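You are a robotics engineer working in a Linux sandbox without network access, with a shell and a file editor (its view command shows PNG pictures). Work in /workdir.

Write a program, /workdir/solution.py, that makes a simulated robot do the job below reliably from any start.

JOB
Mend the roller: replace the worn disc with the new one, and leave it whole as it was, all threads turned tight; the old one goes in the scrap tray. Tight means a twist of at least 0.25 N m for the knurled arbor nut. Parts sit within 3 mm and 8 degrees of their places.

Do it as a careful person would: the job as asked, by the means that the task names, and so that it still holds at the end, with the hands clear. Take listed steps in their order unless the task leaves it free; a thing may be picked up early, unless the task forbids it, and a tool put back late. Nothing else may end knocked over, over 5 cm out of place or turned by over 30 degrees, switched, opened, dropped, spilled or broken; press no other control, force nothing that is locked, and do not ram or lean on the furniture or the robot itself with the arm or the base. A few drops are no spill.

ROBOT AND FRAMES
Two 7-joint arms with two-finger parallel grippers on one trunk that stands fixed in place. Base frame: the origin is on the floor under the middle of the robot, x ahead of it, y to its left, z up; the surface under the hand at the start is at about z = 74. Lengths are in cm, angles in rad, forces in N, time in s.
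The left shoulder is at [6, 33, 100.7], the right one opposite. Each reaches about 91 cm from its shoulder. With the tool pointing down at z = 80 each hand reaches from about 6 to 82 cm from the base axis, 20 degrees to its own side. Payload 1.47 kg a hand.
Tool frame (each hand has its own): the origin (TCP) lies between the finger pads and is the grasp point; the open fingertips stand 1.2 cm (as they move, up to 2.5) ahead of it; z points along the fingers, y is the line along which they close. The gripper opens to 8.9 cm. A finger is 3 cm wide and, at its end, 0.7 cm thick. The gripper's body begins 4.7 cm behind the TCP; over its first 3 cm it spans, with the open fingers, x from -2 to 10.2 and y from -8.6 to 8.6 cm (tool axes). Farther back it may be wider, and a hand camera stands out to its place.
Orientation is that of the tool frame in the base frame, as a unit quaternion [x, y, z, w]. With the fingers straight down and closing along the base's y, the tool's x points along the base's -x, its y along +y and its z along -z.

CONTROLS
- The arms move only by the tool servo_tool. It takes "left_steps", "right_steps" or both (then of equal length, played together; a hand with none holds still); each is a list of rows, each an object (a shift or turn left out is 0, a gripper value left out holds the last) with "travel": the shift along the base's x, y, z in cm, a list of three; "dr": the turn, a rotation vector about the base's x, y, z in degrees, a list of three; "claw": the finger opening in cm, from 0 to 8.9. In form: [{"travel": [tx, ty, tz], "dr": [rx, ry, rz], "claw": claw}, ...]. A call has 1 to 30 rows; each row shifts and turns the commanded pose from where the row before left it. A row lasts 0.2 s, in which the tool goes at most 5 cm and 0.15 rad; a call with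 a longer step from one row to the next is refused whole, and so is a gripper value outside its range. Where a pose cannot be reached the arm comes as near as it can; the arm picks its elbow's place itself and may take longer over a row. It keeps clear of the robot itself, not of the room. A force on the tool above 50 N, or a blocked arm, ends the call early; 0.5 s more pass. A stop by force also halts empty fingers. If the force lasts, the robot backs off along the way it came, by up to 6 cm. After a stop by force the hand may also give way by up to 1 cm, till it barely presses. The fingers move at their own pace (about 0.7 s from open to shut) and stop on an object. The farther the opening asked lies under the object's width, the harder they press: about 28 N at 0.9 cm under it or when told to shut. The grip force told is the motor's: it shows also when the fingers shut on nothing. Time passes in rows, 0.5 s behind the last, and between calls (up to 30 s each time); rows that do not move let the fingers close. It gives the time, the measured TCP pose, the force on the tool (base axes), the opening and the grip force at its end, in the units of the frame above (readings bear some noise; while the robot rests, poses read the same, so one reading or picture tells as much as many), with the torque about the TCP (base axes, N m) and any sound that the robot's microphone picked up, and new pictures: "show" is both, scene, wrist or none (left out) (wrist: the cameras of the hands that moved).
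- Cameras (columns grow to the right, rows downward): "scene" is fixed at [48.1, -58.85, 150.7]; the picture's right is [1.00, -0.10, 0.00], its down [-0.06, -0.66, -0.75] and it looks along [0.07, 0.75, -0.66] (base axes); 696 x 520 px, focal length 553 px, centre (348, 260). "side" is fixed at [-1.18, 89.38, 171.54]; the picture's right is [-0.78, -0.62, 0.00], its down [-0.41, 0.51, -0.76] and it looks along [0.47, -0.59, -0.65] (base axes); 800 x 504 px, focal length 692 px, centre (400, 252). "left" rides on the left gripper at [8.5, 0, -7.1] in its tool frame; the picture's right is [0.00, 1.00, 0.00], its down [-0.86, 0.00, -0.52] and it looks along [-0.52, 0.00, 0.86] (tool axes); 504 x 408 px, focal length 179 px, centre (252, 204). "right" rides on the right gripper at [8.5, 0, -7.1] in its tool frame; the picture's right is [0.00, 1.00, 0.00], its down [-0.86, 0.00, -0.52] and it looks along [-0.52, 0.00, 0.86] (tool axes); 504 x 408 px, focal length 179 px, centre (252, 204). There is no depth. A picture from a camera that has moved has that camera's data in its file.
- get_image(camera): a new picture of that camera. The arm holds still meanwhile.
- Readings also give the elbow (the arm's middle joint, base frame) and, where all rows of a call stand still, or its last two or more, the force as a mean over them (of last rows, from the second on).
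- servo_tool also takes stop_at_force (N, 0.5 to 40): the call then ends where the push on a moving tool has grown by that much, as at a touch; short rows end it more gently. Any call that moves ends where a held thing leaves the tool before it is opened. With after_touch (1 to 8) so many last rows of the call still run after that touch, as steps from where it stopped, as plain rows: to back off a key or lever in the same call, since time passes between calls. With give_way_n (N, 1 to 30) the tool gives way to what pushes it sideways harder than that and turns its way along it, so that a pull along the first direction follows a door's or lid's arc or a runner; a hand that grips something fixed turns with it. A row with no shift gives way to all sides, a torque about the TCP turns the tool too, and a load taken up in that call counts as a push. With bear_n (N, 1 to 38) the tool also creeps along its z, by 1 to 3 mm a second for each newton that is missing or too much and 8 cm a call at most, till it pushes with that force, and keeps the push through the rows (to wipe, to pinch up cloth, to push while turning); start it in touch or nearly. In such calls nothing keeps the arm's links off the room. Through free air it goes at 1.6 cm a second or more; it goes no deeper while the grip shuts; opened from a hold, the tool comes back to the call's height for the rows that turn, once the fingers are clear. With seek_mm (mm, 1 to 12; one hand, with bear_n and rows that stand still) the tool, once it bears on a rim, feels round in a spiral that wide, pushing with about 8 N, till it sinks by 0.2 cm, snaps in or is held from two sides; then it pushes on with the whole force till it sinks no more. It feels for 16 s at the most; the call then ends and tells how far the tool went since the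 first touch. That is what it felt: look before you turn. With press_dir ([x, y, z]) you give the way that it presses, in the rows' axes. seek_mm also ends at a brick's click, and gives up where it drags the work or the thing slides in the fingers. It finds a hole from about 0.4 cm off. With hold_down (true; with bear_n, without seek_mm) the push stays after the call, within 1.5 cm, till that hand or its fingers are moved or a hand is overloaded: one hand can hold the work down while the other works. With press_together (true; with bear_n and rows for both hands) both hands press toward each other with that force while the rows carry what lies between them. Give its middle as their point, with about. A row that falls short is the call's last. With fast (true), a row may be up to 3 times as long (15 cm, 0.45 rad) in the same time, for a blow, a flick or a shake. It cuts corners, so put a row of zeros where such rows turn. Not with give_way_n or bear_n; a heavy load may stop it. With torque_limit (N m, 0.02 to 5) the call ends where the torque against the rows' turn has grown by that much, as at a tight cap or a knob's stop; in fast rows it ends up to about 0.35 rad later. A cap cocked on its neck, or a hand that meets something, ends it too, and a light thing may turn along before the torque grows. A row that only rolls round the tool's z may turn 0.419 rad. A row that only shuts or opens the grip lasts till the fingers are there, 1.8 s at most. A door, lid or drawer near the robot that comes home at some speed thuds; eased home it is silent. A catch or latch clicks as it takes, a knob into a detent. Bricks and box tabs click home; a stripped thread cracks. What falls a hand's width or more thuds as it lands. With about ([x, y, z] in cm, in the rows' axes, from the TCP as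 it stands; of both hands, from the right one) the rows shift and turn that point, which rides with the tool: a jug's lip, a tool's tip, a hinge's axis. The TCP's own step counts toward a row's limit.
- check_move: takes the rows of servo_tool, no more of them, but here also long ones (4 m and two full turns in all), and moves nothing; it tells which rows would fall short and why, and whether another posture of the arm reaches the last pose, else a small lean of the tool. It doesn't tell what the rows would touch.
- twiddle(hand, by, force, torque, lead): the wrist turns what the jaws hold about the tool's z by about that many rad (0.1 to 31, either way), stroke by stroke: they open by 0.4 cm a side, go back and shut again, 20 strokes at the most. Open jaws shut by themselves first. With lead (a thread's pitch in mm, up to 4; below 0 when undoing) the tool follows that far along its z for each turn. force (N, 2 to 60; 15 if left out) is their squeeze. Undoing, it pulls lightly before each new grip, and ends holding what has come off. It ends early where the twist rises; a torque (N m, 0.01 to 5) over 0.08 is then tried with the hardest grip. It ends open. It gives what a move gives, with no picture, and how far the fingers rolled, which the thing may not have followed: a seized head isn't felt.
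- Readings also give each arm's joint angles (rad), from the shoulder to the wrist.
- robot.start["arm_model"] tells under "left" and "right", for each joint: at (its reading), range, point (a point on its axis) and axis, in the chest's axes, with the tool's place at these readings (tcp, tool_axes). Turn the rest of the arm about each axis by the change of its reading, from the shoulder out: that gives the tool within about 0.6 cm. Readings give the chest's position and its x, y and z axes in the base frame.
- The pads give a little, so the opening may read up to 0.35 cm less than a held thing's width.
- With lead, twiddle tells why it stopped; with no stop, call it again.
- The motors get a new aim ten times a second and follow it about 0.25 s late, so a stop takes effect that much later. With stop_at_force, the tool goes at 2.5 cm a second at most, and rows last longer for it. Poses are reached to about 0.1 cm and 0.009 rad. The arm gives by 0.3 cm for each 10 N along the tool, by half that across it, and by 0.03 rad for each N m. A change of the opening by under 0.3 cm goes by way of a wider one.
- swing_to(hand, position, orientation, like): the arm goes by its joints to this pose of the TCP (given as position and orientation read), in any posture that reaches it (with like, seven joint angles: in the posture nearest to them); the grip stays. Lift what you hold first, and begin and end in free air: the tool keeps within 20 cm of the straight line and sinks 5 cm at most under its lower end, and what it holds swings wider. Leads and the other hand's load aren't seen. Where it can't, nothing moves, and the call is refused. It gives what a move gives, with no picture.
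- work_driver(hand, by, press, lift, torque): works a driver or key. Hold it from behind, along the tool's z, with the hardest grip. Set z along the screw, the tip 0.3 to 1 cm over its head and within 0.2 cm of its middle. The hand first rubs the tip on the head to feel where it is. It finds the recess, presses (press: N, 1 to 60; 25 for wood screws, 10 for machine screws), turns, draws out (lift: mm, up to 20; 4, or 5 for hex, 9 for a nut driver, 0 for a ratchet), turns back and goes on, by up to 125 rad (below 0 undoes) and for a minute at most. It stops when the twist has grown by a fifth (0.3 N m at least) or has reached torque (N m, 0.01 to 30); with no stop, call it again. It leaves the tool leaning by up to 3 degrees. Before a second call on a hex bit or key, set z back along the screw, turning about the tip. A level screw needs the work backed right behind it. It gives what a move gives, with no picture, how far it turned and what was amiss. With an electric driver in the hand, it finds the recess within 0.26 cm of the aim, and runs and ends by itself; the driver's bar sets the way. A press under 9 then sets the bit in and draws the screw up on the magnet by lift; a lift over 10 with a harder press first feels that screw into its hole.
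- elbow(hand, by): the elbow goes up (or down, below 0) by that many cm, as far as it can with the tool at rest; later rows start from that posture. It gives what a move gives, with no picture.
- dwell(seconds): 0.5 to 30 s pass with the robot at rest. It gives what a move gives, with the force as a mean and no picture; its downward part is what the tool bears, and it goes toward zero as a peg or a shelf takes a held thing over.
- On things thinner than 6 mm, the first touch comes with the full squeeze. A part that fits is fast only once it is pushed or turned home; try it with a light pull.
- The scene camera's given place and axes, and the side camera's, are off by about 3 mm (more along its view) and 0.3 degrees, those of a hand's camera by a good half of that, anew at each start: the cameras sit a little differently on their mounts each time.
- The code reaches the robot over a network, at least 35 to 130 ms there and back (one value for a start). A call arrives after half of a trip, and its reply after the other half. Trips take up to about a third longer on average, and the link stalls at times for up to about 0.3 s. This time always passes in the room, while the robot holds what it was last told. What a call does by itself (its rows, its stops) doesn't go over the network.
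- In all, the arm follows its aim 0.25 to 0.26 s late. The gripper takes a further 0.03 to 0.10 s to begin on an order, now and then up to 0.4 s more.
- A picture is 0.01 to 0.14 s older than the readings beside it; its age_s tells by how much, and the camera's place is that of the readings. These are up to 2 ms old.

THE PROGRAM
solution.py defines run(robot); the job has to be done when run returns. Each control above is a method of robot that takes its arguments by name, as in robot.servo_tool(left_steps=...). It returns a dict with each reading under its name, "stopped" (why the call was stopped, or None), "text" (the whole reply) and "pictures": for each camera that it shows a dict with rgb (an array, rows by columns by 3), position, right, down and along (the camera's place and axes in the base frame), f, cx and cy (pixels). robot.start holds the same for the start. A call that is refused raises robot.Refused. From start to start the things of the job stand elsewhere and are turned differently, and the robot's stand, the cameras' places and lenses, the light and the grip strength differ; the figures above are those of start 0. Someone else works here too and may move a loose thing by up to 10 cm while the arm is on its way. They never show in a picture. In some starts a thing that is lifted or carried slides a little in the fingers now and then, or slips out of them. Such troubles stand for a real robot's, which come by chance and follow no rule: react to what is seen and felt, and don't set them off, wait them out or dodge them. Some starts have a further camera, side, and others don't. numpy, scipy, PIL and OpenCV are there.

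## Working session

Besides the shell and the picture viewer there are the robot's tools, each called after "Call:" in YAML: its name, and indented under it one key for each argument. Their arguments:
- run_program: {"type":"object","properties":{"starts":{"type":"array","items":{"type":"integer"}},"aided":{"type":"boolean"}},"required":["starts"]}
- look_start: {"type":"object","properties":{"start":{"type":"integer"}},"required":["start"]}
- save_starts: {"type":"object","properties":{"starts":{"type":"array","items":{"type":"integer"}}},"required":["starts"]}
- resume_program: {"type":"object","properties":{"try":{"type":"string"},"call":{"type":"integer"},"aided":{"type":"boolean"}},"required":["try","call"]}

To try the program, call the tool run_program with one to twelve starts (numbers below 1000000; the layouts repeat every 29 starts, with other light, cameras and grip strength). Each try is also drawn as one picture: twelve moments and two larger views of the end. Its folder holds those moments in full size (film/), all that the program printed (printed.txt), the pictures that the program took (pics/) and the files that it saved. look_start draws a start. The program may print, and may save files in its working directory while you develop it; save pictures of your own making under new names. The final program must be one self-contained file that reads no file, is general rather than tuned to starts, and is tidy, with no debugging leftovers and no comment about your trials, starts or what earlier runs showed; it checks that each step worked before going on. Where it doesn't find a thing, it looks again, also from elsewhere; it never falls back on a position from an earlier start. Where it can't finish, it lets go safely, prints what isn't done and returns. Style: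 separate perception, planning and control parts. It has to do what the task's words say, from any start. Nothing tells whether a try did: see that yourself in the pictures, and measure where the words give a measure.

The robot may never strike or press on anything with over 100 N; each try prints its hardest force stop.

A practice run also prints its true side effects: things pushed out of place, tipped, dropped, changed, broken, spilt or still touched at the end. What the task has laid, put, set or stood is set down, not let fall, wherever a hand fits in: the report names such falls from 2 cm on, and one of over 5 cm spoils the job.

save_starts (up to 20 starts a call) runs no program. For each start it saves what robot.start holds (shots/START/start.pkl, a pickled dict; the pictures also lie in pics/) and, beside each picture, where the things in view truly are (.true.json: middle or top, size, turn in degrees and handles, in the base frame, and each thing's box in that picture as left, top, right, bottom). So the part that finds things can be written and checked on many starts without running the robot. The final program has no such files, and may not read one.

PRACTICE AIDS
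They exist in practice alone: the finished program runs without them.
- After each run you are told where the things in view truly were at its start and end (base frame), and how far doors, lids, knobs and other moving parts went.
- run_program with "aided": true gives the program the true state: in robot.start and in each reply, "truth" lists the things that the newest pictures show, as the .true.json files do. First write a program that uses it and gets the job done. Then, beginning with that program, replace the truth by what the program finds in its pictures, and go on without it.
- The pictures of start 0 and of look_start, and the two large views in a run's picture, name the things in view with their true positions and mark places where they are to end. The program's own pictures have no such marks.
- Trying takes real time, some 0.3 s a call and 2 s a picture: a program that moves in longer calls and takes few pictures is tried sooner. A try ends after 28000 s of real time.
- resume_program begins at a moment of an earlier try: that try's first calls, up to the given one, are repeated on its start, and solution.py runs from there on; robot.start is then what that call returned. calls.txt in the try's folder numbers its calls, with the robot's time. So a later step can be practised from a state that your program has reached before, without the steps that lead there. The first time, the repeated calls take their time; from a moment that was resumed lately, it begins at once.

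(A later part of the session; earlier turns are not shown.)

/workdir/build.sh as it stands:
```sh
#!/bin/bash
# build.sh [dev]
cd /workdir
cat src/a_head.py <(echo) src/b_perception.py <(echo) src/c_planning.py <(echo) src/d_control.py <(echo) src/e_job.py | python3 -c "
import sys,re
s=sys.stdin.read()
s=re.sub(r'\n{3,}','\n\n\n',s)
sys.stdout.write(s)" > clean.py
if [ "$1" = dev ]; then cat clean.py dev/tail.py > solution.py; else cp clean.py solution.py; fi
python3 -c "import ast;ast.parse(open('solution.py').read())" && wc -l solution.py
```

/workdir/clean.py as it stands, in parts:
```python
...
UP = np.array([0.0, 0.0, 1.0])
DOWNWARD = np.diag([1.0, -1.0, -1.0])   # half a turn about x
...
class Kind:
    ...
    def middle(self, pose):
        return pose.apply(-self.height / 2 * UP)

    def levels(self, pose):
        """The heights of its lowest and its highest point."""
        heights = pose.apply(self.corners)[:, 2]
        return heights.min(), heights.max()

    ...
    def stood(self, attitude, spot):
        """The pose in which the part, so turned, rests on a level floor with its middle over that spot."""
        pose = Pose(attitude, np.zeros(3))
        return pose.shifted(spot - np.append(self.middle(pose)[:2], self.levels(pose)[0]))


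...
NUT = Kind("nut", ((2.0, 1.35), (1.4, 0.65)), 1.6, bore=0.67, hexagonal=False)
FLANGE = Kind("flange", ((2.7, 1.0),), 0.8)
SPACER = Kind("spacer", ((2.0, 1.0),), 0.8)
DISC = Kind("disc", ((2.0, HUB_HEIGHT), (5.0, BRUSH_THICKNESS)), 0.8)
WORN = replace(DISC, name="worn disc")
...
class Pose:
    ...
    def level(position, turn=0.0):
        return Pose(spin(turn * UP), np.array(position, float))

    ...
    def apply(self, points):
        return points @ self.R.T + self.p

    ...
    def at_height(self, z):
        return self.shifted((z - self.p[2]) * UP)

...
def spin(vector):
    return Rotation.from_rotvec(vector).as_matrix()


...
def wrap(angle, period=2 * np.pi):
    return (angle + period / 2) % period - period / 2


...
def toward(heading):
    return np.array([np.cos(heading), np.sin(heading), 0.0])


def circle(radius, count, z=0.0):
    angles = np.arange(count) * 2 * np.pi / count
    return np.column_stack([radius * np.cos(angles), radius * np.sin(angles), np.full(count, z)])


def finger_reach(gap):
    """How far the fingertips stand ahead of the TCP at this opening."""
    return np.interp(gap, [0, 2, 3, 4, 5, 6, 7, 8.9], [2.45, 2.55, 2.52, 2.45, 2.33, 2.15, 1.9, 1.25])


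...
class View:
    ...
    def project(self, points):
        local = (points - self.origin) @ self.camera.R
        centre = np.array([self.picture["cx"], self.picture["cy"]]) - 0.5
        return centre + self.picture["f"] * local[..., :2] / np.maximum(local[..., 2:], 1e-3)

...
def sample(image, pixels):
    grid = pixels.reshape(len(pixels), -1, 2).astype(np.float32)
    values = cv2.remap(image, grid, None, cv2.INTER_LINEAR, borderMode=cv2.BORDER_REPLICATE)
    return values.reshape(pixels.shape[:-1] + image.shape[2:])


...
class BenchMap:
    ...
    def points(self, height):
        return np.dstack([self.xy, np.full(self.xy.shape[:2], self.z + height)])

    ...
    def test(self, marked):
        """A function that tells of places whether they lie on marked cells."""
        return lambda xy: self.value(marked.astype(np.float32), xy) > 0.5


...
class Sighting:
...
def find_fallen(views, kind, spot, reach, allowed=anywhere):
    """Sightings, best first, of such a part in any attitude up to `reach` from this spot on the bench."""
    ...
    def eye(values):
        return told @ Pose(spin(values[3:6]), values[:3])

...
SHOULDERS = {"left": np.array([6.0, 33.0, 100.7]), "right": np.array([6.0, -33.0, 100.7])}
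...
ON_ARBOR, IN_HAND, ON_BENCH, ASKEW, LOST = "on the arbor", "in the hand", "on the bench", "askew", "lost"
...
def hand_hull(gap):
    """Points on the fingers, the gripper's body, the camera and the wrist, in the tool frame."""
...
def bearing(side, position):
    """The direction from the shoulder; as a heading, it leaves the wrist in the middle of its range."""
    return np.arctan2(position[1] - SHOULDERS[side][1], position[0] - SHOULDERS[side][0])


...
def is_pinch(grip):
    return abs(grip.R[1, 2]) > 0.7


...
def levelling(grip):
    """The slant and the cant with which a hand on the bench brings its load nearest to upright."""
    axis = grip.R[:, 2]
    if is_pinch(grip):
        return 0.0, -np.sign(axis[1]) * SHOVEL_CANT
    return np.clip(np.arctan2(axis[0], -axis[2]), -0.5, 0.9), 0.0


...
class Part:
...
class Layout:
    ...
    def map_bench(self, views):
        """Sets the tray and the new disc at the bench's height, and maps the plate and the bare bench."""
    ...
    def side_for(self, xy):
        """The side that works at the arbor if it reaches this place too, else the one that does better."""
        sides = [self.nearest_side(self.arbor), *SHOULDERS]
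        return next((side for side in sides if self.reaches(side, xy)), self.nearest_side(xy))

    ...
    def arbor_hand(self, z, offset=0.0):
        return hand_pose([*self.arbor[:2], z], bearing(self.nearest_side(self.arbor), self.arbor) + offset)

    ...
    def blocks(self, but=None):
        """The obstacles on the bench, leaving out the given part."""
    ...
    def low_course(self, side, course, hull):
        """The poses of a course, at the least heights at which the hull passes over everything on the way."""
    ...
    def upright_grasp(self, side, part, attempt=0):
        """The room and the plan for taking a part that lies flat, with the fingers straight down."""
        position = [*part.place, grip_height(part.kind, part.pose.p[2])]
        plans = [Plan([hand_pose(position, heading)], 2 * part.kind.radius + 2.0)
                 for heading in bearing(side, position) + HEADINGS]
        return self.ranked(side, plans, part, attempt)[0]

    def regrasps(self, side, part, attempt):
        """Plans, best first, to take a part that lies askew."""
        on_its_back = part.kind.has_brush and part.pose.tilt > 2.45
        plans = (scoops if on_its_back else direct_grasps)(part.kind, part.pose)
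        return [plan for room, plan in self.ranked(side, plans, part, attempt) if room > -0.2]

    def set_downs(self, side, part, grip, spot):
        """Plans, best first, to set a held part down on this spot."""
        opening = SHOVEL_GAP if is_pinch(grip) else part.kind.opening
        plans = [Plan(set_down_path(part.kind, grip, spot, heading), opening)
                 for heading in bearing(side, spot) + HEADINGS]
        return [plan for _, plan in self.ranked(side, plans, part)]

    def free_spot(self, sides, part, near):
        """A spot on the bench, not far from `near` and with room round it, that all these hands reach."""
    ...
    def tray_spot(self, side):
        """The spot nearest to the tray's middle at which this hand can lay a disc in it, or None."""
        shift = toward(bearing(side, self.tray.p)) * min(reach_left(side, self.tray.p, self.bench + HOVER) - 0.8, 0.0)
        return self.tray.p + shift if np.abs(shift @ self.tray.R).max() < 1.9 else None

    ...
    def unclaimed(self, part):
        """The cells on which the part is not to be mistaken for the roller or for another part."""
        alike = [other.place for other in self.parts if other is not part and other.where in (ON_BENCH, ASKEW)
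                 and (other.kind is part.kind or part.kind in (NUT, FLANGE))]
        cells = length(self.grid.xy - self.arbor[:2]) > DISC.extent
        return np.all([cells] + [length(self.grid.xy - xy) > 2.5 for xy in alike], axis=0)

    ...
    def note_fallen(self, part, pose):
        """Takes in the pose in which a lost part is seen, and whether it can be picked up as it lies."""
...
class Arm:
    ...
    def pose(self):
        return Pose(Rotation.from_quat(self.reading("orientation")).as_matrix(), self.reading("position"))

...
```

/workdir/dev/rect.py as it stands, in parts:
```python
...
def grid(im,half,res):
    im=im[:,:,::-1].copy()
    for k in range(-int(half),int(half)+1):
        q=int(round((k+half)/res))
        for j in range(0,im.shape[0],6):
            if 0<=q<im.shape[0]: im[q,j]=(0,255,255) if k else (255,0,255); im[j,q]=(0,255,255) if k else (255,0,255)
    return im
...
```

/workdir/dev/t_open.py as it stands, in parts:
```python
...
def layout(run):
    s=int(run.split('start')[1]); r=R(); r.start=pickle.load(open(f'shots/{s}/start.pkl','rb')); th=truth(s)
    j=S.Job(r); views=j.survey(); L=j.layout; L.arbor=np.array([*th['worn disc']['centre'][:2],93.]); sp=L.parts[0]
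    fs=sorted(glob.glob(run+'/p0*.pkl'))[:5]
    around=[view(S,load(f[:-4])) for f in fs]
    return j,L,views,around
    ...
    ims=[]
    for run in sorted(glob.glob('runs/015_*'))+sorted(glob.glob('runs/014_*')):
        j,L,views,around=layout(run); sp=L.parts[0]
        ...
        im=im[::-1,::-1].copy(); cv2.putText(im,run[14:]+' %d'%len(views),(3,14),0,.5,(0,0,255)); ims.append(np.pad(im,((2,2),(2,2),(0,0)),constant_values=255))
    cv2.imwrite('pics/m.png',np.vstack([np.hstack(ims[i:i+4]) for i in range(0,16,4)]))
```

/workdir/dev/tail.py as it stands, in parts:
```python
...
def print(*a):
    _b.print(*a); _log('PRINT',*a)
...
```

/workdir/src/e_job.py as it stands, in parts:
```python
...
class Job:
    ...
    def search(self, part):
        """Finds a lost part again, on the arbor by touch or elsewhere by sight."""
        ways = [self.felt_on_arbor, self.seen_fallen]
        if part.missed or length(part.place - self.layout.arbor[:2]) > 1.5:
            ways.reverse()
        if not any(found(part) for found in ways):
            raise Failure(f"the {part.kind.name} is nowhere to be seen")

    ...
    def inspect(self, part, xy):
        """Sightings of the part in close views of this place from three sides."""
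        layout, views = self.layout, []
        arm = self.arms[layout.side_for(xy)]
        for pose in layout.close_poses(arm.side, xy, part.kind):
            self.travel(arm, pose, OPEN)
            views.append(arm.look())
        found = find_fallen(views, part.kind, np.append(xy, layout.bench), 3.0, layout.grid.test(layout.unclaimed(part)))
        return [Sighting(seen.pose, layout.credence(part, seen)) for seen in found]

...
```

```bash
cd /workdir && cat > dev/lint.py <<'EOF'
import ast,sys,builtins,symtable,re
src=open('clean.py').read(); tree=ast.parse(src)
top=symtable.symtable(src,'clean.py','exec'); G={s.get_name() for s in top.get_symbols() if s.is_assigned() or s.is_imported() or s.is_namespace()}
used=set()
def walk(t):
    for s in t.get_symbols():
        if s.is_global() and s.is_referenced():
            used.add(s.get_name())
            if s.get_name() not in G and not hasattr(builtins,s.get_name()): print('undefined',s.get_name(),'in',t.get_name())
        if t.get_type()=='function' and s.is_local() and not s.is_referenced() and s.get_name() not in('_','self') and not any(s.get_name() in [q.get_name() for q in c.get_symbols()] for c in t.get_children()): print('unused local',s.get_name(),'in',t.get_name())
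    for c in t.get_children(): walk(c)
walk(top)
print('unused globals',sorted(G-used-{s.get_name() for s in top.get_symbols() if s.is_referenced()}))
attrs={n.attr for n in ast.walk(tree) if isinstance(n,ast.Attribute) and isinstance(n.ctx,ast.Load)}
defs={n.name for c in tree.body if isinstance(c,ast.ClassDef) for n in c.body if isinstance(n,ast.FunctionDef)}|{n.target.id for c in tree.body if isinstance(c,ast.ClassDef) for n in c.body if isinstance(n,ast.AnnAssign)}|{n.attr for n in ast.walk(tree) if isinstance(n,ast.Attribute) and isinstance(n.ctx,ast.Store)}
print('unused members',sorted(d for d in defs-attrs if not d.startswith('__')))
own={n.attr for n in ast.walk(tree) if isinstance(n,ast.Attribute) and re.search(r'(self|layout|arm|worker|kind|part|view|grid|rig|plan|job)$',ast.unparse(n.value))}
print('unknown members',sorted(own-defs))
for i,l in enumerate(src.split('\n')):
    if len(l)>120: print('long',i+1,len(l))
EOF
python3 - <<'EOF'
import re
p='/workdir/src/e_job.py'; s=open(p).read()
s=s.replace("""        found = find_fallen(views, part.kind, np.append(xy, layout.bench), 3.0, layout.grid.test(layout.unclaimed(part)))
""","""        allowed = layout.grid.test(layout.unclaimed(part))
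        found = find_fallen(views, part.kind, np.append(xy, layout.bench), 3.0, allowed)
""")
open(p,'w').write(s)
EOF
./build.sh && python3 dev/lint.py; cat dev/col.py | head -20; cat dev/pm.py; cat shots/0/pics/*scene.true.json | head -60
```

```text
1896 solution.py
unused local .0 in genexpr
unused local .0 in genexpr
unused local .0 in genexpr
unused local .0 in genexpr
unused local test in footprint
unused local view in footprint
unused local .0 in genexpr
unused local .0 in genexpr
unused local .0 in genexpr
unused local i in genexpr
unused local .0 in genexpr
unused local .0 in genexpr
unused local .0 in genexpr
unused local .0 in genexpr
unused local .0 in genexpr
unused local response in outline_peaks
unused local .0 in genexpr
unused local .0 in genexpr
unused local places in anywhere
unused local height_sd in find_part
unused local tilt_sd in find_part
unused local coloured in find_part
unused local .0 in genexpr
unused local possible in spot_fallen
unused local under in spot_fallen
unused local reach in calibrate
unused local height_sd in calibrate
unused local .0 in genexpr
unused local along in forearm_hull
unused local centred in grips
unused local tip in shovel_path
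unused local ahead in shovel_path
unused local .0 in genexpr
unused local but in blocks
unused local half in blocks
unused local side in low_course
unused local .0 in genexpr
unused local opening in set_downs
unused local part in unclaimed
unused local .0 in genexpr
unused local .0 in genexpr
unused local lean in course
unused local .0 in genexpr
unused local .0 in genexpr
unused local .0 in genexpr
unused globals ['run']
unused members []
unknown members ['CELL']
import sys; sys.path.insert(0,'dev')
from rect import *
import json,glob
def truth(s):
    th={}
    for f in glob.glob(f'shots/{s}/pics/*.true.json'):
        for t in json.load(open(f))['things']:
            n=t['name']
            if n=='disc' and t['centre'][2]<76: n='new'
            th[n]=t
    return th
if __name__=='__main__':
  S={}
  ims=[]
  for s in range(69):
    d=pickle.load(open(f'shots/{s}/start.pkl','rb')); th=truth(s)
    if len(d['pictures'])<4: print(s,list(d['pictures']))
    for c,p in d['pictures'].items():
        def col(P):
            uv=np.round(proj(p,P)-.5).astype(int); ok=(uv[:,0]>=0)&(uv[:,0]<p['rgb'].shape[1])&(uv[:,1]>=0)&(uv[:,1]<p['rgb'].shape[0])
"""pm.py out.png zoom cols  run/pNNN[:x,y,z,half] ...  -- montage of saved pictures, optional crop round a world point"""
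import sys,pickle,cv2,numpy as np
def load(p):
    d=pickle.load(open(p+'.pkl','rb')); d['picture']['rgb']=cv2.imdecode(d['picture']['rgb'],1); return d
if __name__=='__main__':
    out,size,cols=sys.argv[1],int(sys.argv[2]),int(sys.argv[3]); tiles=[]
    for a in sys.argv[4:]:
        p,_,c=a.partition(':'); d=load(p); pic=d['picture']; im=pic['rgb'][:,:,::-1].copy()
        if c:
            x,y,z,h=map(float,c.split(',')); v=np.array([x,y,z])-pic['position']
            dep=v@pic['along']; u=pic['cx']+pic['f']*(v@pic['right'])/dep; w=pic['cy']+pic['f']*(v@pic['down'])/dep; r=pic['f']*h/dep
            s=size/(2*r); M=np.array([[s,0,-s*(u-r)],[0,s,-s*(w-r)]]); im=cv2.warpAffine(im,M,(size,size),flags=cv2.INTER_CUBIC)
        else:
            s=size/im.shape[1]; im=cv2.resize(im,None,fx=s,fy=s,interpolation=cv2.INTER_CUBIC); im=np.pad(im,((0,size-im.shape[0]),(0,0),(0,0)))
        cv2.putText(im,p.split('_')[-1],(3,14),0,0.45,(0,255,255),1); tiles.append(im)
    while len(tiles)%cols: tiles.append(tiles[0]*0)
    cv2.imwrite(out,np.vstack([np.hstack(tiles[i:i+cols]) for i in range(0,len(tiles),cols)]))
{"time_s": 0.0, "things": [{"name": "disc", "centre": [61.5, 13.0, 79.3], "size": [10.0, 10.0, 2.2], "yaw": -90.0, "tilt": 0, "foot_top_z": [78.2, 80.4], "box": [353, 286, 407, 314]}, {"name": "disc", "centre": [61.5, 13.0, 82.5], "size": [10.0, 10.0, 2.2], "yaw": -90.0, "tilt": 0, "foot_top_z": [81.4, 83.6], "box": [353, 273, 408, 301]}, {"name": "disc", "centre": [50.7, 36.3, 75.1], "size": [10.0, 10.0, 2.2], "yaw": 177.0, "tilt": 0, "foot_top_z": [74.0, 76.2], "box": [293, 221, 338, 252]}, {"name": "disc", "centre": [61.5, 13.0, 88.9], "size": [10.0, 10.0, 2.2], "yaw": -90.0, "tilt": 0, "foot_top_z": [87.8, 90.0], "box": [354, 238, 411, 275]}, {"name": "roller flange",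 "centre": [61.5, 13.0, 90.5], "size": [5.4, 5.4, 1.0], "yaw": -90.0, "tilt": 0, "foot_top_z": [90.0, 91.0], "box": [367, 236, 399, 257]}, {"name": "knurled arbor nut", "centre": [61.5, 13.0, 92.0], "size": [4.0, 3.8, 2.0], "yaw": -90.0, "tilt": 0, "foot_top_z": [91.0, 93.0], "box": [371, 226, 395, 247]}, {"name": "worn disc", "centre": [61.5, 13.0, 85.7], "size": [10.0, 10.0, 2.2], "yaw": -90.0, "tilt": 0, "foot_top_z": [84.6, 86.8], "box": [354, 261, 409, 288]}, {"name": "scrap", "top": [57.7, -12.0, 74.4], "size": [15.2, 15.2], "yaw": -86.0}, {"name": "scrap tray", "centre": [57.7, -12.0, 75.7], "size": [16.0, 16.0, 3.5], "yaw": -86.0, "tilt": 0, "foot_top_z": [74.0, 77.5], "box": [321, 368, 443, 481]}]}
```

```bash
cd /workdir && sed -i "/unused local/d" dev/lint.py && export OMP_NUM_THREADS=1 OPENBLAS_NUM_THREADS=1 && cat > dev/t_plan.py <<'EOF'
import sys,time,pickle,glob; sys.path[:0]=['.','dev']
from t_open import layout
from clean import *
ims=[]
for run in sorted(glob.glob('runs/015_*'))+sorted(glob.glob('runs/014_*')):
    t0=time.time(); j,L,views,around=layout(run); L.map_bench(views+around); sp=L.parts[0]; t1=time.time()
    v=around[0]; rgb=np.zeros(L.grid.xy.shape[:2]+(3,),np.float32)
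    v=views[0]; rgb=sample(v.image,v.project(L.grid.points(1.5)))
    im=cv2.resize(np.clip(rgb[...,::-1]*(0.5+0.7*(L.open_map>0))[...,None],0,255).astype(np.uint8),None,fx=3,fy=3)
    P=lambda xy:tuple(map(int,((np.array(xy[:2])-L.grid.corner)*6+1)[::-1]))
    w=j.worker.side; top=93; cl=[]; hs=[]
    for k in (NUT,FLANGE,DISC,SPACER,WORN):
        p=Part(k,Pose.level(L.arbor),IN_HAND,top); L.parts.append(p); top-=k.height
        if k is WORN and L.tray_spot(w) is not None: break
        spot=L.free_spot(SHOULDERS if k is WORN else [w],p,L.arbor[:2]); grip=Pose(DOWNWARD,(finger_reach(2*k.radius)-k.grip_depth)*UP)
        plans=L.set_downs(w,p,grip,spot); h=plans[0].path[0]
        a=L.arbor_hand(L.travel_height); goal=h.at_height(83)
        course=[Pose(spin(s*wrap(goal.turn-a.turn)*UP)@a.R,a.p+s*(goal.p-a.p)) for s in np.linspace(0,1,15)]
        c=L.low_course(w,course,np.vstack([hand_hull(4.0),grip.apply(k.corners)])); hs.append([round(q.p[2]) for q in c[::2]])
        p.pose=h@grip; p.where=ON_BENCH; cl.append((round(float(L.upright_grasp(w,p)[0]),1),round(np.degrees(wrap(h.turn-bearing(w,h.p))))))
    room,plan=L.upright_grasp(L.side_for(sp.place),sp); cl.append(round(float(room),1))
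    for b in L.blocks():
        hx,hy=b.half_sides
        if hx or hy: cv2.polylines(im,[np.array([P(q) for q in b.top.apply(np.array([[hx,hy,0],[hx,-hy,0],[-hx,-hy,0],[-hx,hy,0]]))])],True,(0,255,0))
        else: cv2.circle(im,P(b.top.p),int(b.radius*6),(0,255,0))
    print(run[9:],w,round(L.travel_height,1),'plate %.0f'%np.degrees(L.plate.turn),cl,hs[0],hs[2],'%.1f %.1f'%(t1-t0,time.time()-t1))
    c=P(L.arbor); im=cv2.copyMakeBorder(im,300,300,300,300,0)[c[1]+300-190:c[1]+300+110,c[0]+300-220:c[0]+300+220][::-1,::-1].copy()
    cv2.putText(im,run[14:],(3,14),0,.5,(0,0,255)); ims.append(im)
cv2.imwrite('pics/m.png',np.vstack([np.hstack(ims[i:i+4]) for i in range(0,16,4)]))
EOF
python3 dev/t_plan.py
```

```text
start10 left 99.0 plate 0 [(3.4, 0), (3.2, -24), (3.5, -12), (3.2, 0), 5.4] [99, 99, 98, 97, 96, 94, 91, 83] [99, 99, 99, 99, 97, 94, 89, 83] 2.6 0.8
start11 left 99.0 plate 2 [(3.6, -12), (3.4, 0), (3.5, 0), (3.2, 60), 7.3] [99, 99, 98, 97, 96, 94, 89, 83] [99, 99, 99, 99, 96, 92, 87, 83] 3.0 0.7
start12 left 99.0 plate 0 [(3.3, -12), (3.3, 0), (3.7, 12), (3.2, 0), (3.8, 0), 5.9] [99, 99, 98, 97, 96, 94, 91, 83] [99, 99, 99, 99, 96, 92, 88, 83] 2.4 1.0
start13 left 99.0 plate 3 [(3.5, -12), (2.8, 24), (3.2, 24), (3.2, 0), 5.4] [99, 99, 98, 97, 96, 94, 89, 83] [99, 99, 99, 99, 97, 94, 89, 83] 2.6 0.7
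start14 right 99.0 plate -3 [(3.5, 36), (3.5, 0), (3.3, -36), (3.0, 48), 8.9] [99, 99, 98, 97, 96, 94, 89, 83] [99, 99, 99, 99, 97, 94, 89, 84] 2.9 1.1
start15 right 99.0 plate -1 [(3.6, 0), (3.3, 24), (4.4, 0), (2.8, -60), 4.9] [99, 99, 98, 98, 97, 94, 89, 83] [99, 99, 99, 96, 93, 89, 86, 83] 3.1 0.8
start2 left 99.0 plate 2 [(3.3, -12), (3.0, 12), (4.4, 0), (4.2, 0), 5.5] [99, 99, 98, 97, 96, 94, 91, 83] [99, 99, 99, 97, 94, 90, 87, 83] 2.6 0.9
start4 left 99.0 plate 2 [(3.7, -24), (3.0, 12), (3.0, -12), (4.2, 0), 5.5] [99, 99, 98, 97, 96, 94, 89, 83] [99, 99, 99, 99, 96, 92, 88, 84] 2.8 0.8
start5 left 99.0 plate 1 [(3.5, -24), (3.3, 0), (4.5, 0), (3.6, 0), 5.4] [99, 99, 98, 97, 96, 94, 89, 83] [99, 99, 99, 99, 96, 92, 87, 83] 2.8 1.0
start7 left 99.0 plate 3 [(3.2, 0), (3.3, 0), (4.4, 24), (3.7, 0), (5.3, 0), 4.9] [99, 99, 98, 97, 96, 94, 91, 83] [99, 99, 99, 99, 96, 92, 87, 83] 3.4 1.2
start8 right 99.0 plate -0 [(3.5, 0), (3.1, 0), (3.4, -12), (3.1, 0), 3.6] [99, 99, 98, 97, 96, 94, 91, 83] [99, 99, 99, 99, 97, 94, 89, 83] 3.2 0.9
start9 right 99.0 plate -1 [(3.1, 12), (3.5, 0), (2.9, 36), (4.2, 0), 4.8] [99, 99, 98, 97, 96, 94, 91, 83] [99, 99, 99, 97, 94, 90, 87, 83] 2.8 0.9
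start1 left 99.0 plate 2 [(3.5, -36), (3.2, 0), (4.2, 0), (3.5, 0), 4.9] [99, 99, 98, 97, 96, 94, 91, 83] [99, 99, 99, 99, 96, 92, 87, 83] 2.8 1.0
start23 left 97.8 plate 2 [(3.6, -24), (3.0, 24), (3.5, -36), (4.2, 0), 4.5] [98, 98, 98, 97, 96, 94, 89, 83] [98, 98, 98, 97, 94, 91, 87, 84] 3.3 0.9
start3 right 99.0 plate -0 [(3.6, 36), (3.0, 0), (4.6, 0), (3.2, 0), 6.1] [99, 99, 98, 97, 96, 94, 89, 83] [99, 99, 99, 99, 97, 94, 89, 83] 2.9 0.8
start6 left 99.0 plate 3 [(3.5, -12), (3.3, 0), (4.1, 0), (3.1, 0), (5.3, 0), 4.4] [99, 99, 98, 97, 96, 94, 89, 83] [99, 99, 99, 99, 96, 92, 87, 83] 2.8 1.2
```

View /workdir/pics/m.png

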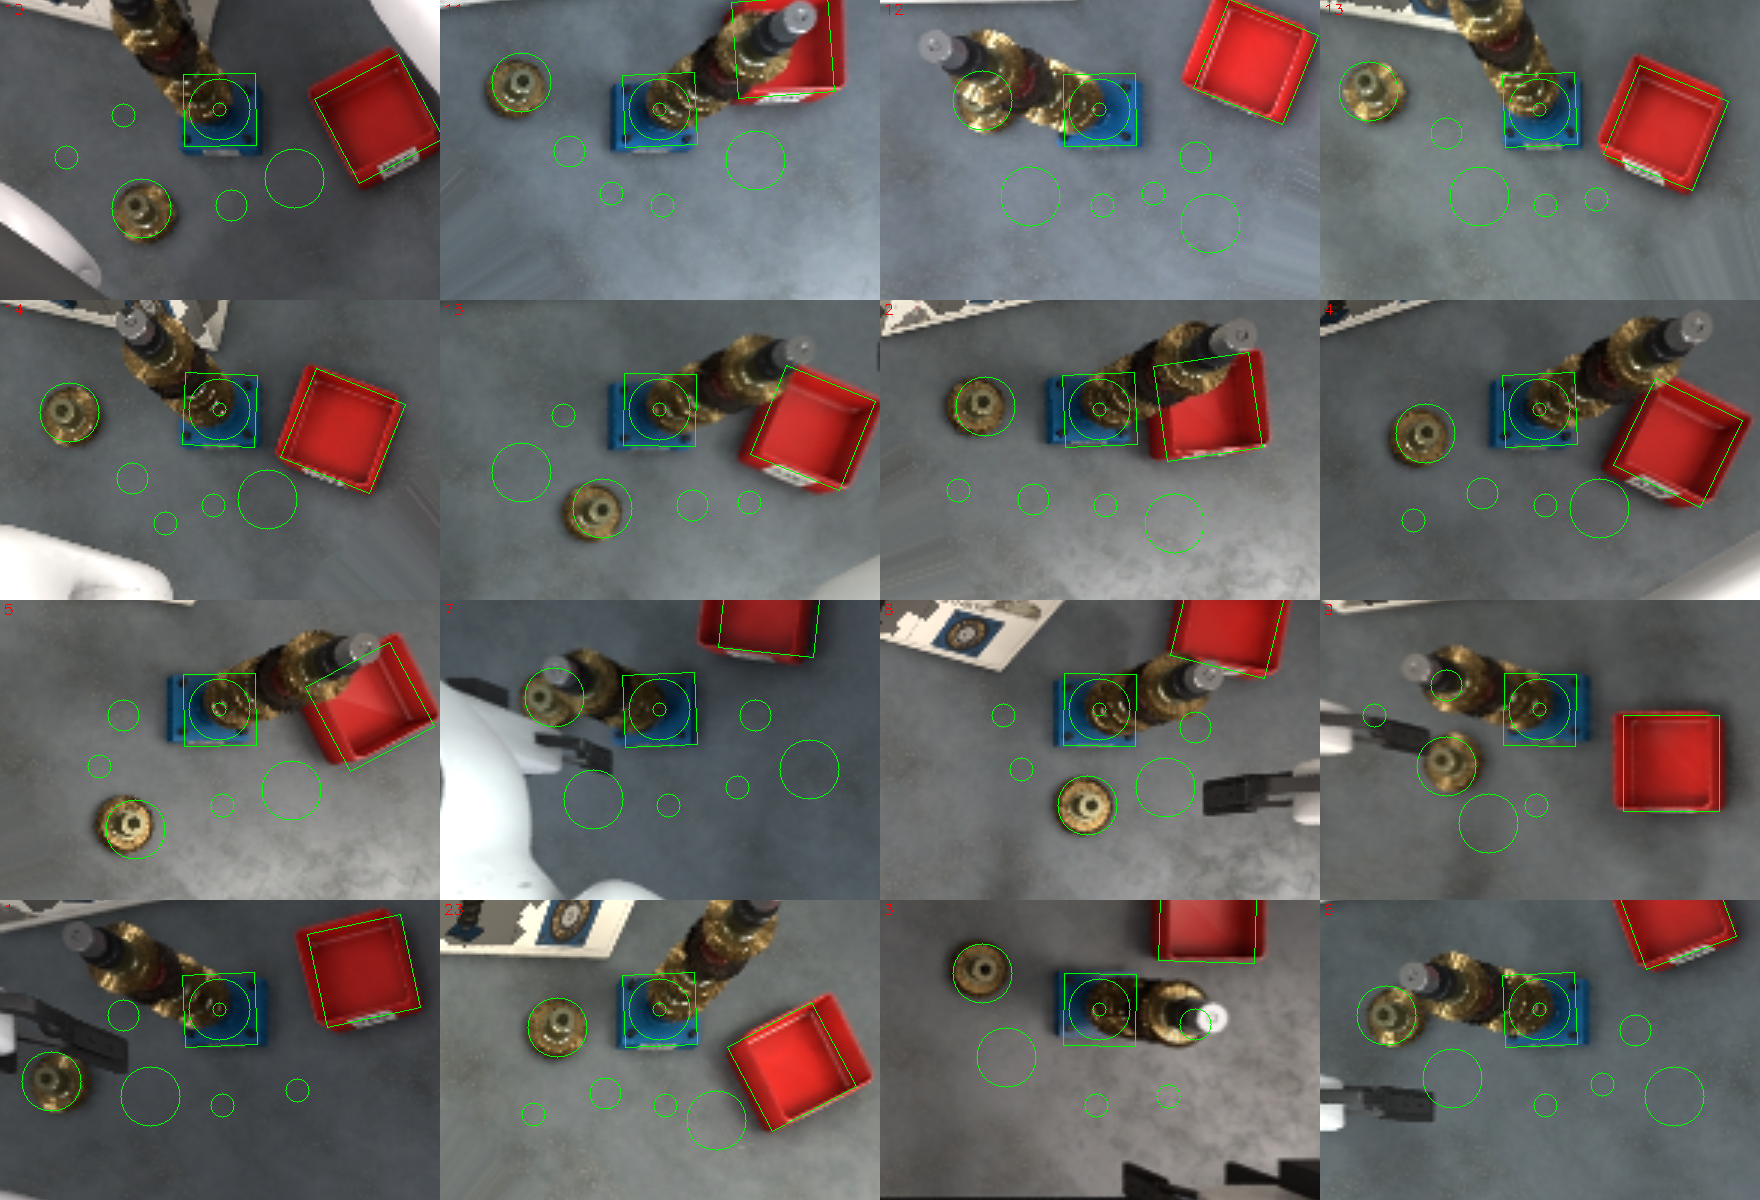

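```bash
cd /workdir && export OMP_NUM_THREADS=1 OPENBLAS_NUM_THREADS=1 && cat > dev/t_regrasp.py <<'EOF'
import sys,time,pickle,glob; sys.path[:0]=['.','dev']
from t_open import layout
from clean import *
j,L,views,around=layout('runs/015_start13'); L.map_bench(views+around); w=j.worker.side; A=L.arbor
d=lambda a:int(round(np.degrees(a)))
def case(kind,lean,dirn,off):
    p=Part(kind,kind.stood(spin(np.radians(lean)*toward(np.radians(dirn)+np.pi/2)),np.array([A[0]+off[0],A[1]+off[1],74.])),LOST,90.); L.parts.append(p)
    out=[]
    for k in range(4):
        t0=time.time(); L.note_fallen(p,p.pose)
        if p.where==ON_BENCH: out.append('flat'); break
        plans=L.regrasps(w,p,0)
        if not plans: out.append('NO PLAN tilt %d'%d(p.pose.tilt)); break
        pl=plans[0]; h=pl.path[0]; spot=L.free_spot([w],p,p.place); sd=L.set_downs(w,p,pl.grip,spot)[0]
        p.pose=sd.path[0]@pl.grip
        out.append('[%d plans; lean %d off %d cost %.1f grip %s lev %s -> tilt %d z %.2f  %.1fs]'%(len(plans),180-d(h.tilt),d(wrap(h.turn-bearing(w,h.p))),pl.cost,kind.middle(pl.grip).round(1),[d(x) for x in levelling(pl.grip)],d(p.pose.tilt),kind.levels(p.pose)[0],time.time()-t0))
        t=p.pose.tilt
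        if t<0.7: p.pose=kind.stood(np.eye(3),spot)
        elif is_pinch(pl.grip): p.pose=kind.stood(np.eye(3),spot)
    print(kind.name,lean,dirn,off,*out); L.parts.remove(p)
for dirn in (0,90,200):
    for kind,lean in ((NUT,180),(NUT,90),(NUT,35),(SPACER,90),(FLANGE,90),(DISC,180),(DISC,160),(DISC,15),(DISC,90)):
        case(kind,lean,dirn,(-18,0))
for kind,lean,dirn,off in ((NUT,0,0,(-8.2,0)),(NUT,0,0,(0,8.2)),(NUT,180,0,(-8.2,0)),(NUT,180,0,(8.2,0)),(NUT,90,0,(-8,0)),(NUT,90,90,(-8,0)),(SPACER,0,0,(-8.1,0)),(SPACER,25,180,(-7.1,0)),(FLANGE,20,180,(-7.5,0)),(DISC,14,180,(-8,0)),(DISC,14,90,(0,8)),(DISC,166,0,(-8,0)),(DISC,180,0,(-11.2,0)),(DISC,60,180,(-8,0)),(DISC,120,180,(-8,0))):
    case(kind,lean,dirn,off)
EOF
python3 dev/t_regrasp.py
```

```text
nut 180 0 (-18, 0) [161 plans; lean 56 off -8 cost 5.3 grip [-0.8  0.   2. ] lev [-29, 0] -> tilt 95 z 74.00  1.1s] [199 plans; lean 50 off -52 cost 0.5 grip [0.2 0.  1.9] lev [-29, 0] -> tilt 16 z 74.00  1.2s] flat
nut 90 0 (-18, 0) [148 plans; lean 0 off 38 cost 1.2 grip [0.8 0.  1.6] lev [52, 0] -> tilt 38 z 74.63  1.2s] flat
nut 35 0 (-18, 0) [185 plans; lean 21 off 39 cost 0.1 grip [-0.3  0.   1.8] lev [52, 0] -> tilt 5 z 74.24  1.5s] flat
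spacer 90 0 (-18, 0) [296 plans; lean 45 off 40 cost 0.3 grip [0.  0.  1.6] lev [-29, 0] -> tilt 16 z 74.38  2.0s] flat
flange 90 0 (-18, 0) [364 plans; lean 45 off 40 cost 0.3 grip [0.  0.  1.5] lev [-29, 0] -> tilt 16 z 74.18  2.3s] flat
disc 180 0 (-18, 0) [34 plans; lean 45 off 2 cost 0.0 grip [0.  0.5 7.1] lev [0, -45] -> tilt 45 z 73.92  0.5s] flat
disc 160 0 (-18, 0) [20 plans; lean 45 off 17 cost 0.1 grip [0.  0.5 7.1] lev [0, -45] -> tilt 45 z 73.92  0.4s] flat
disc 15 0 (-18, 0) [13 plans; lean 15 off -54 cost 0.7 grip [0.  0.  2.8] lev [0, 0] -> tilt 0 z 74.00  0.1s] flat
disc 90 0 (-18, 0) [10 plans; lean 0 off -52 cost 2.7 grip [ 0.  -0.5  6.5] lev [0, 45] -> tilt 45 z 74.34  0.2s] flat
nut 180 90 (-18, 0) [161 plans; lean 56 off -8 cost 5.3 grip [-0.8  0.   2. ] lev [-29, 0] -> tilt 95 z 74.00  1.0s] [199 plans; lean 50 off -52 cost 0.5 grip [0.2 0.  1.9] lev [-29, 0] -> tilt 16 z 74.00  0.9s] flat
nut 90 90 (-18, 0) [200 plans; lean 56 off -57 cost 0.4 grip [0.2 0.  1.9] lev [-29, 0] -> tilt 5 z 74.00  0.8s] flat
nut 35 90 (-18, 0) [276 plans; lean 1 off -53 cost -0.0 grip [0.2 0.  1.9] lev [-29, 0] -> tilt 5 z 74.00  1.2s] flat
spacer 90 90 (-18, 0) [400 plans; lean 34 off -50 cost 0.1 grip [0.  0.  1.7] lev [52, 0] -> tilt 5 z 75.01  1.7s] flat
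flange 90 90 (-18, 0) [512 plans; lean 34 off -50 cost 0.1 grip [0.  0.  1.5] lev [52, 0] -> tilt 5 z 74.95  1.8s] flat
disc 180 90 (-18, 0) [34 plans; lean 45 off 2 cost 0.0 grip [0.  0.5 7.1] lev [0, -45] -> tilt 45 z 73.92  0.5s] flat
disc 160 90 (-18, 0) [22 plans; lean 45 off -13 cost 0.1 grip [0.  0.5 7.1] lev [0, -45] -> tilt 45 z 73.92  0.4s] flat
disc 15 90 (-18, 0) [16 plans; lean 15 off -54 cost 0.2 grip [0.  0.  2.8] lev [0, 0] -> tilt 0 z 74.00  0.1s] flat
disc 90 90 (-18, 0) [7 plans; lean 22 off 41 cost 2.9 grip [ 0.  -0.5  6.5] lev [0, 45] -> tilt 45 z 74.34  0.2s] flat
nut 180 200 (-18, 0) [158 plans; lean 56 off 3 cost 5.3 grip [-0.8  0.   2. ] lev [-29, 0] -> tilt 95 z 74.00  0.8s] [199 plans; lean 50 off -52 cost 0.5 grip [0.2 0.  1.9] lev [-29, 0] -> tilt 16 z 74.00  0.9s] flat
nut 90 200 (-18, 0) [158 plans; lean 56 off 62 cost 0.4 grip [0.2 0.  1.9] lev [-29, 0] -> tilt 5 z 74.00  0.9s] flat
nut 35 200 (-18, 0) [246 plans; lean 12 off 59 cost 0.0 grip [0.1 0.  2. ] lev [-22, 0] -> tilt 0 z 74.00  1.0s] flat
spacer 90 200 (-18, 0) [300 plans; lean 45 off 61 cost 0.3 grip [0.  0.  1.6] lev [-29, 0] -> tilt 16 z 74.38  1.5s] flat
flange 90 200 (-18, 0) [382 plans; lean 45 off 61 cost 0.3 grip [0.  0.  1.5] lev [-29, 0] -> tilt 16 z 74.18  1.8s] flat
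disc 180 200 (-18, 0) [34 plans; lean 45 off 2 cost 0.0 grip [0.  0.5 7.1] lev [0, -45] -> tilt 45 z 73.92  0.4s] flat
disc 160 200 (-18, 0) [30 plans; lean 45 off 30 cost 0.2 grip [ 0.  -0.5  7.1] lev [0, 45] -> tilt 45 z 73.92  0.3s] flat
disc 15 200 (-18, 0) [16 plans; lean 15 off 59 cost 0.2 grip [0.  0.  2.8] lev [0, 0] -> tilt 0 z 74.00  0.1s] flat
disc 90 200 (-18, 0) [10 plans; lean 0 off -33 cost 2.7 grip [0.  0.5 6.5] lev [0, -45] -> tilt 45 z 74.34  0.2s] flat
nut 0 0 (-8.2, 0) [19 plans; lean 56 off 33 cost 1.0 grip [-1.4  0.   2.3] lev [52, 0] -> tilt 5 z 74.00  1.6s] flat
nut 0 0 (0, 8.2) [19 plans; lean 56 off -75 cost 1.0 grip [-1.4  0.   2.3] lev [52, 0] -> tilt 5 z 74.00  1.7s] flat
nut 180 0 (-8.2, 0) [5 plans; lean 56 off 33 cost 5.3 grip [-0.8  0.   2. ] lev [-29, 0] -> tilt 95 z 74.00  0.8s] [165 plans; lean 28 off 117 cost 0.3 grip [-0.3  0.   1.8] lev [52, 0] -> tilt 16 z 74.01  0.8s] flat
nut 180 0 (8.2, 0) [5 plans; lean 34 off 45 cost 5.1 grip [0.9 0.  1.9] lev [52, 0] -> tilt 95 z 74.17  0.8s] [167 plans; lean 5 off 0 cost 1.1 grip [-0.3  0.   1.6] lev [52, 0] -> tilt 38 z 74.00  0.8s] flat
nut 90 0 (-8, 0) [23 plans; lean 56 off 33 cost 5.0 grip [-0.2  0.   1.9] lev [52, 0] -> tilt 95 z 74.00  1.0s] [141 plans; lean 5 off 0 cost 1.1 grip [-0.3  0.   1.6] lev [52, 0] -> tilt 38 z 74.00  1.1s] flat
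nut 90 90 (-8, 0) NO PLAN tilt 90
spacer 0 0 (-8.1, 0) NO PLAN tilt 0
spacer 25 180 (-7.1, 0) [2 plans; lean 36 off -149 cost 0.7 grip [1.1 0.  2.2] lev [-11, 0] -> tilt 0 z 74.00  1.6s] flat
flange 20 180 (-7.5, 0) [8 plans; lean 54 off 32 cost 0.8 grip [-1.1  0.   2. ] lev [34, 0] -> tilt 0 z 74.00  1.7s] flat
disc 14 180 (-8, 0) NO PLAN tilt 14
disc 14 90 (0, 8) NO PLAN tilt 14
disc 166 0 (-8, 0) [5 plans; lean 45 off -141 cost 0.1 grip [0.  0.5 7.1] lev [0, -45] -> tilt 45 z 73.92  0.5s] flat
disc 180 0 (-11.2, 0) [23 plans; lean 45 off -20 cost 0.0 grip [0.  0.5 7.1] lev [0, -45] -> tilt 45 z 73.92  0.5s] flat
disc 60 180 (-8, 0) NO PLAN tilt 60
disc 120 180 (-8, 0) [9 plans; lean 37 off -42 cost 4.1 grip [0.  0.5 6.5] lev [0, -45] -> tilt 45 z 74.34  0.3s] flat
```

```bash
cd /workdir && ./build.sh dev && cat dev/hull.py
```

```text
1990 solution.py
import pickle,sys,cv2,numpy as np
sys.path.insert(0,'.')
import clean as S
tiles=[]
for n,cam,side in ((0,'side','left'),(0,'side','right'),(0,'scene','right'),(3,'scene','right'),(9,'scene','right'),(14,'scene','right')):
    st=pickle.load(open(f'shots/{n}/start.pkl','rb'))
    if cam not in st['pictures']: continue
    p=st['pictures'][cam]; v=S.View(p,S.camera_pose(p),np.ones(3))
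    T=S.Pose(S.Rotation.from_quat(st[side+'_orientation']).as_matrix(),np.array(st[side+'_position']))
    c=v.project(T.apply(np.array([0,0,-12.]))); r=p['f']*22/S.length(T.p-v.origin); s=300/r
    im=cv2.warpAffine(np.ascontiguousarray(p['rgb'][:,:,::-1]),np.array([[s,0,-s*(c[0]-r)],[0,s,-s*(c[1]-r)]]),(600,600),flags=cv2.INTER_CUBIC)
    P=lambda q:tuple(int(x) for x in (v.project(T.apply(np.array(q,float)))-(c-r))*s)
    for x in (-10,-5,0,5,10): cv2.line(im,P([x,0,2]),P([x,0,-30]),(0,255,0) if x else (0,0,255),1)
    for z in range(0,-31,-5): cv2.line(im,P([-10,0,z]),P([10,0,z]),(0,255,0),1)
    cv2.putText(im,'+x',P([11,0,0]),0,0.5,(0,255,255),1)
    print(n,cam,side,T.inverse().apply(v.origin).round(0))
    tiles.append(im)
cv2.imwrite('pics/hull.png',np.vstack([np.hstack(tiles[:3]),np.hstack(tiles[3:6])]))
st=pickle.load(open('shots/0/start.pkl','rb')); m=st['arm_model']['left']
print({k:np.round(v,2).tolist() for k,v in m.items()})
```

Call:
run_program:
  starts: [8,11,13,23]
  aided: true

```text
start 8: the program ran to its end; ended at 806 s after 281 calls; force stops 0; side effects: none; picture: runs/019_start8/film.png
truly, at the start (base frame, cm): disc middle [51.5, -17.0, 79.3], turned -90.0 degrees; disc middle [51.5, -17.0, 82.5], turned -90.0 degrees; disc middle [35.8, -15.2, 75.1], turned 11.0 degrees; disc middle [51.5, -17.0, 88.9], turned -90.0 degrees; roller flange middle [51.5, -17.0, 90.5], turned -90.0 degrees; knurled arbor nut middle [51.5, -17.0, 92.0], turned -90.0 degrees; worn disc middle [51.5, -17.0, 85.7], turned -90.0 degrees; scrap top [66.4, -38.0, 74.4], turned -100.0 degrees
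truly, at the end (base frame, cm): disc middle [51.5, -17.0, 79.3], turned -90.0 degrees; disc middle [51.5, -17.0, 82.5], turned -90.0 degrees; disc middle [51.5, -17.0, 85.7], turned -30.0 degrees; disc middle [51.5, -17.0, 88.9], turned -90.0 degrees; roller flange middle [51.5, -17.0, 90.5], turned -89.0 degrees; knurled arbor nut middle [51.5, -17.0, 91.9], turned -147.0 degrees; worn disc middle [66.7, -38.0, 75.5], turned -114.0 degrees; scrap top [66.4, -38.0, 74.4], turned -100.0 degrees
The roller is mended and tight, and the worn disc is in the tray.

start 11: the program ran to its end; ended at 868 s after 320 calls; force stops 0; side effects: none; picture: runs/019_start11/film.png
truly, at the start (base frame, cm): disc middle [51.5, 13.0, 79.3], turned -90.0 degrees; disc middle [51.5, 13.0, 82.5], turned -90.0 degrees; disc middle [56.4, 36.0, 75.1], turned 40.0 degrees; disc middle [51.5, 13.0, 88.9], turned -90.0 degrees; roller flange middle [51.5, 13.0, 90.5], turned -90.0 degrees; knurled arbor nut middle [51.5, 13.0, 92.0], turned -90.0 degrees; worn disc middle [51.5, 13.0, 85.7], turned -90.0 degrees; scrap top [62.1, -7.4, 74.4], turned -88.0 degrees
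truly, at the end (base frame, cm): disc middle [51.5, 13.0, 79.3], turned -90.0 degrees; disc middle [51.5, 13.0, 82.5], turned -90.0 degrees; disc middle [51.5, 13.0, 85.7], turned -29.0 degrees; disc middle [51.5, 13.0, 88.9], turned -90.0 degrees; roller flange middle [51.5, 13.0, 90.5], turned -90.0 degrees; knurled arbor nut middle [51.5, 13.0, 91.9], turned -153.0 degrees; worn disc middle [62.2, -7.5, 75.5], turned -102.0 degrees; scrap top [62.1, -7.4, 74.4], turned -88.0 degrees
Trying again: the disc slipped out of the fingers.
The roller is mended and tight, and the worn disc is in the tray.

start 13: the program ran to its end; ended at 859 s after 310 calls; force stops 0; side effects: none; picture: runs/019_start13/film.png
truly, at the start (base frame, cm): disc middle [56.5, 8.0, 79.3], turned -90.0 degrees; disc middle [56.5, 8.0, 82.5], turned -90.0 degrees; disc middle [60.1, 36.6, 75.1], turned 124.0 degrees; disc middle [56.5, 8.0, 88.9], turned -90.0 degrees; roller flange middle [56.5, 8.0, 90.5], turned -90.0 degrees; knurled arbor nut middle [56.5, 8.0, 92.0], turned -90.0 degrees; worn disc middle [56.5, 8.0, 85.7], turned -90.0 degrees; scrap top [52.9, -12.6, 74.4], turned -113.0 degrees; scrap tray middle [52.9, -12.6, 75.7], turned -113.0 degrees
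truly, at the end (base frame, cm): disc middle [56.5, 8.0, 79.3], turned -90.0 degrees; disc middle [56.5, 8.0, 82.5], turned -90.0 degrees; disc middle [56.5, 8.0, 85.7], turned 90.0 degrees; disc middle [56.5, 8.0, 88.9], turned -92.0 degrees; roller flange middle [56.5, 8.0, 90.5], turned -90.0 degrees; knurled arbor nut middle [56.5, 8.0, 91.9], turned -17.0 degrees; worn disc middle [53.4, -13.1, 75.5], turned -120.0 degrees; scrap top [52.9, -12.6, 74.4], turned -113.0 degrees
Trying again: the flange slipped out of the fingers.
Trying again: the worn disc slipped out of the fingers.
The roller is mended and tight, and the worn disc is in the tray.

start 23: the program ran to its end; ended at 823 s after 298 calls; force stops 0; side effects: none; picture: runs/019_start23/film.png
truly, at the start (base frame, cm): disc middle [71.5, 13.0, 79.3], turned -90.0 degrees; disc middle [71.5, 13.0, 82.5], turned -90.0 degrees; disc middle [69.0, 29.9, 75.1], turned 24.0 degrees; disc middle [71.5, 13.0, 88.9], turned -90.0 degrees; roller flange middle [71.5, 13.0, 90.5], turned -90.0 degrees; knurled arbor nut middle [71.5, 13.0, 92.0], turned -90.0 degrees; worn disc middle [71.5, 13.0, 85.7], turned -90.0 degrees; scrap top [61.9, -9.1, 74.4], turned -63.0 degrees
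truly, at the end (base frame, cm): disc middle [71.5, 13.0, 79.3], turned -90.0 degrees; disc middle [71.5, 13.0, 82.5], turned -90.0 degrees; disc middle [71.5, 13.0, 85.7], turned 30.0 degrees; disc middle [71.5, 13.0, 88.9], turned -90.0 degrees; roller flange middle [71.5, 13.0, 90.5], turned -90.0 degrees; knurled arbor nut middle [71.5, 13.0, 91.9], turned 10.0 degrees; worn disc middle [62.1, -9.1, 75.5], turned -98.0 degrees; scrap top [61.9, -9.1, 74.4], turned -63.0 degrees
The roller is mended and tight, and the worn disc is in the tray.
```

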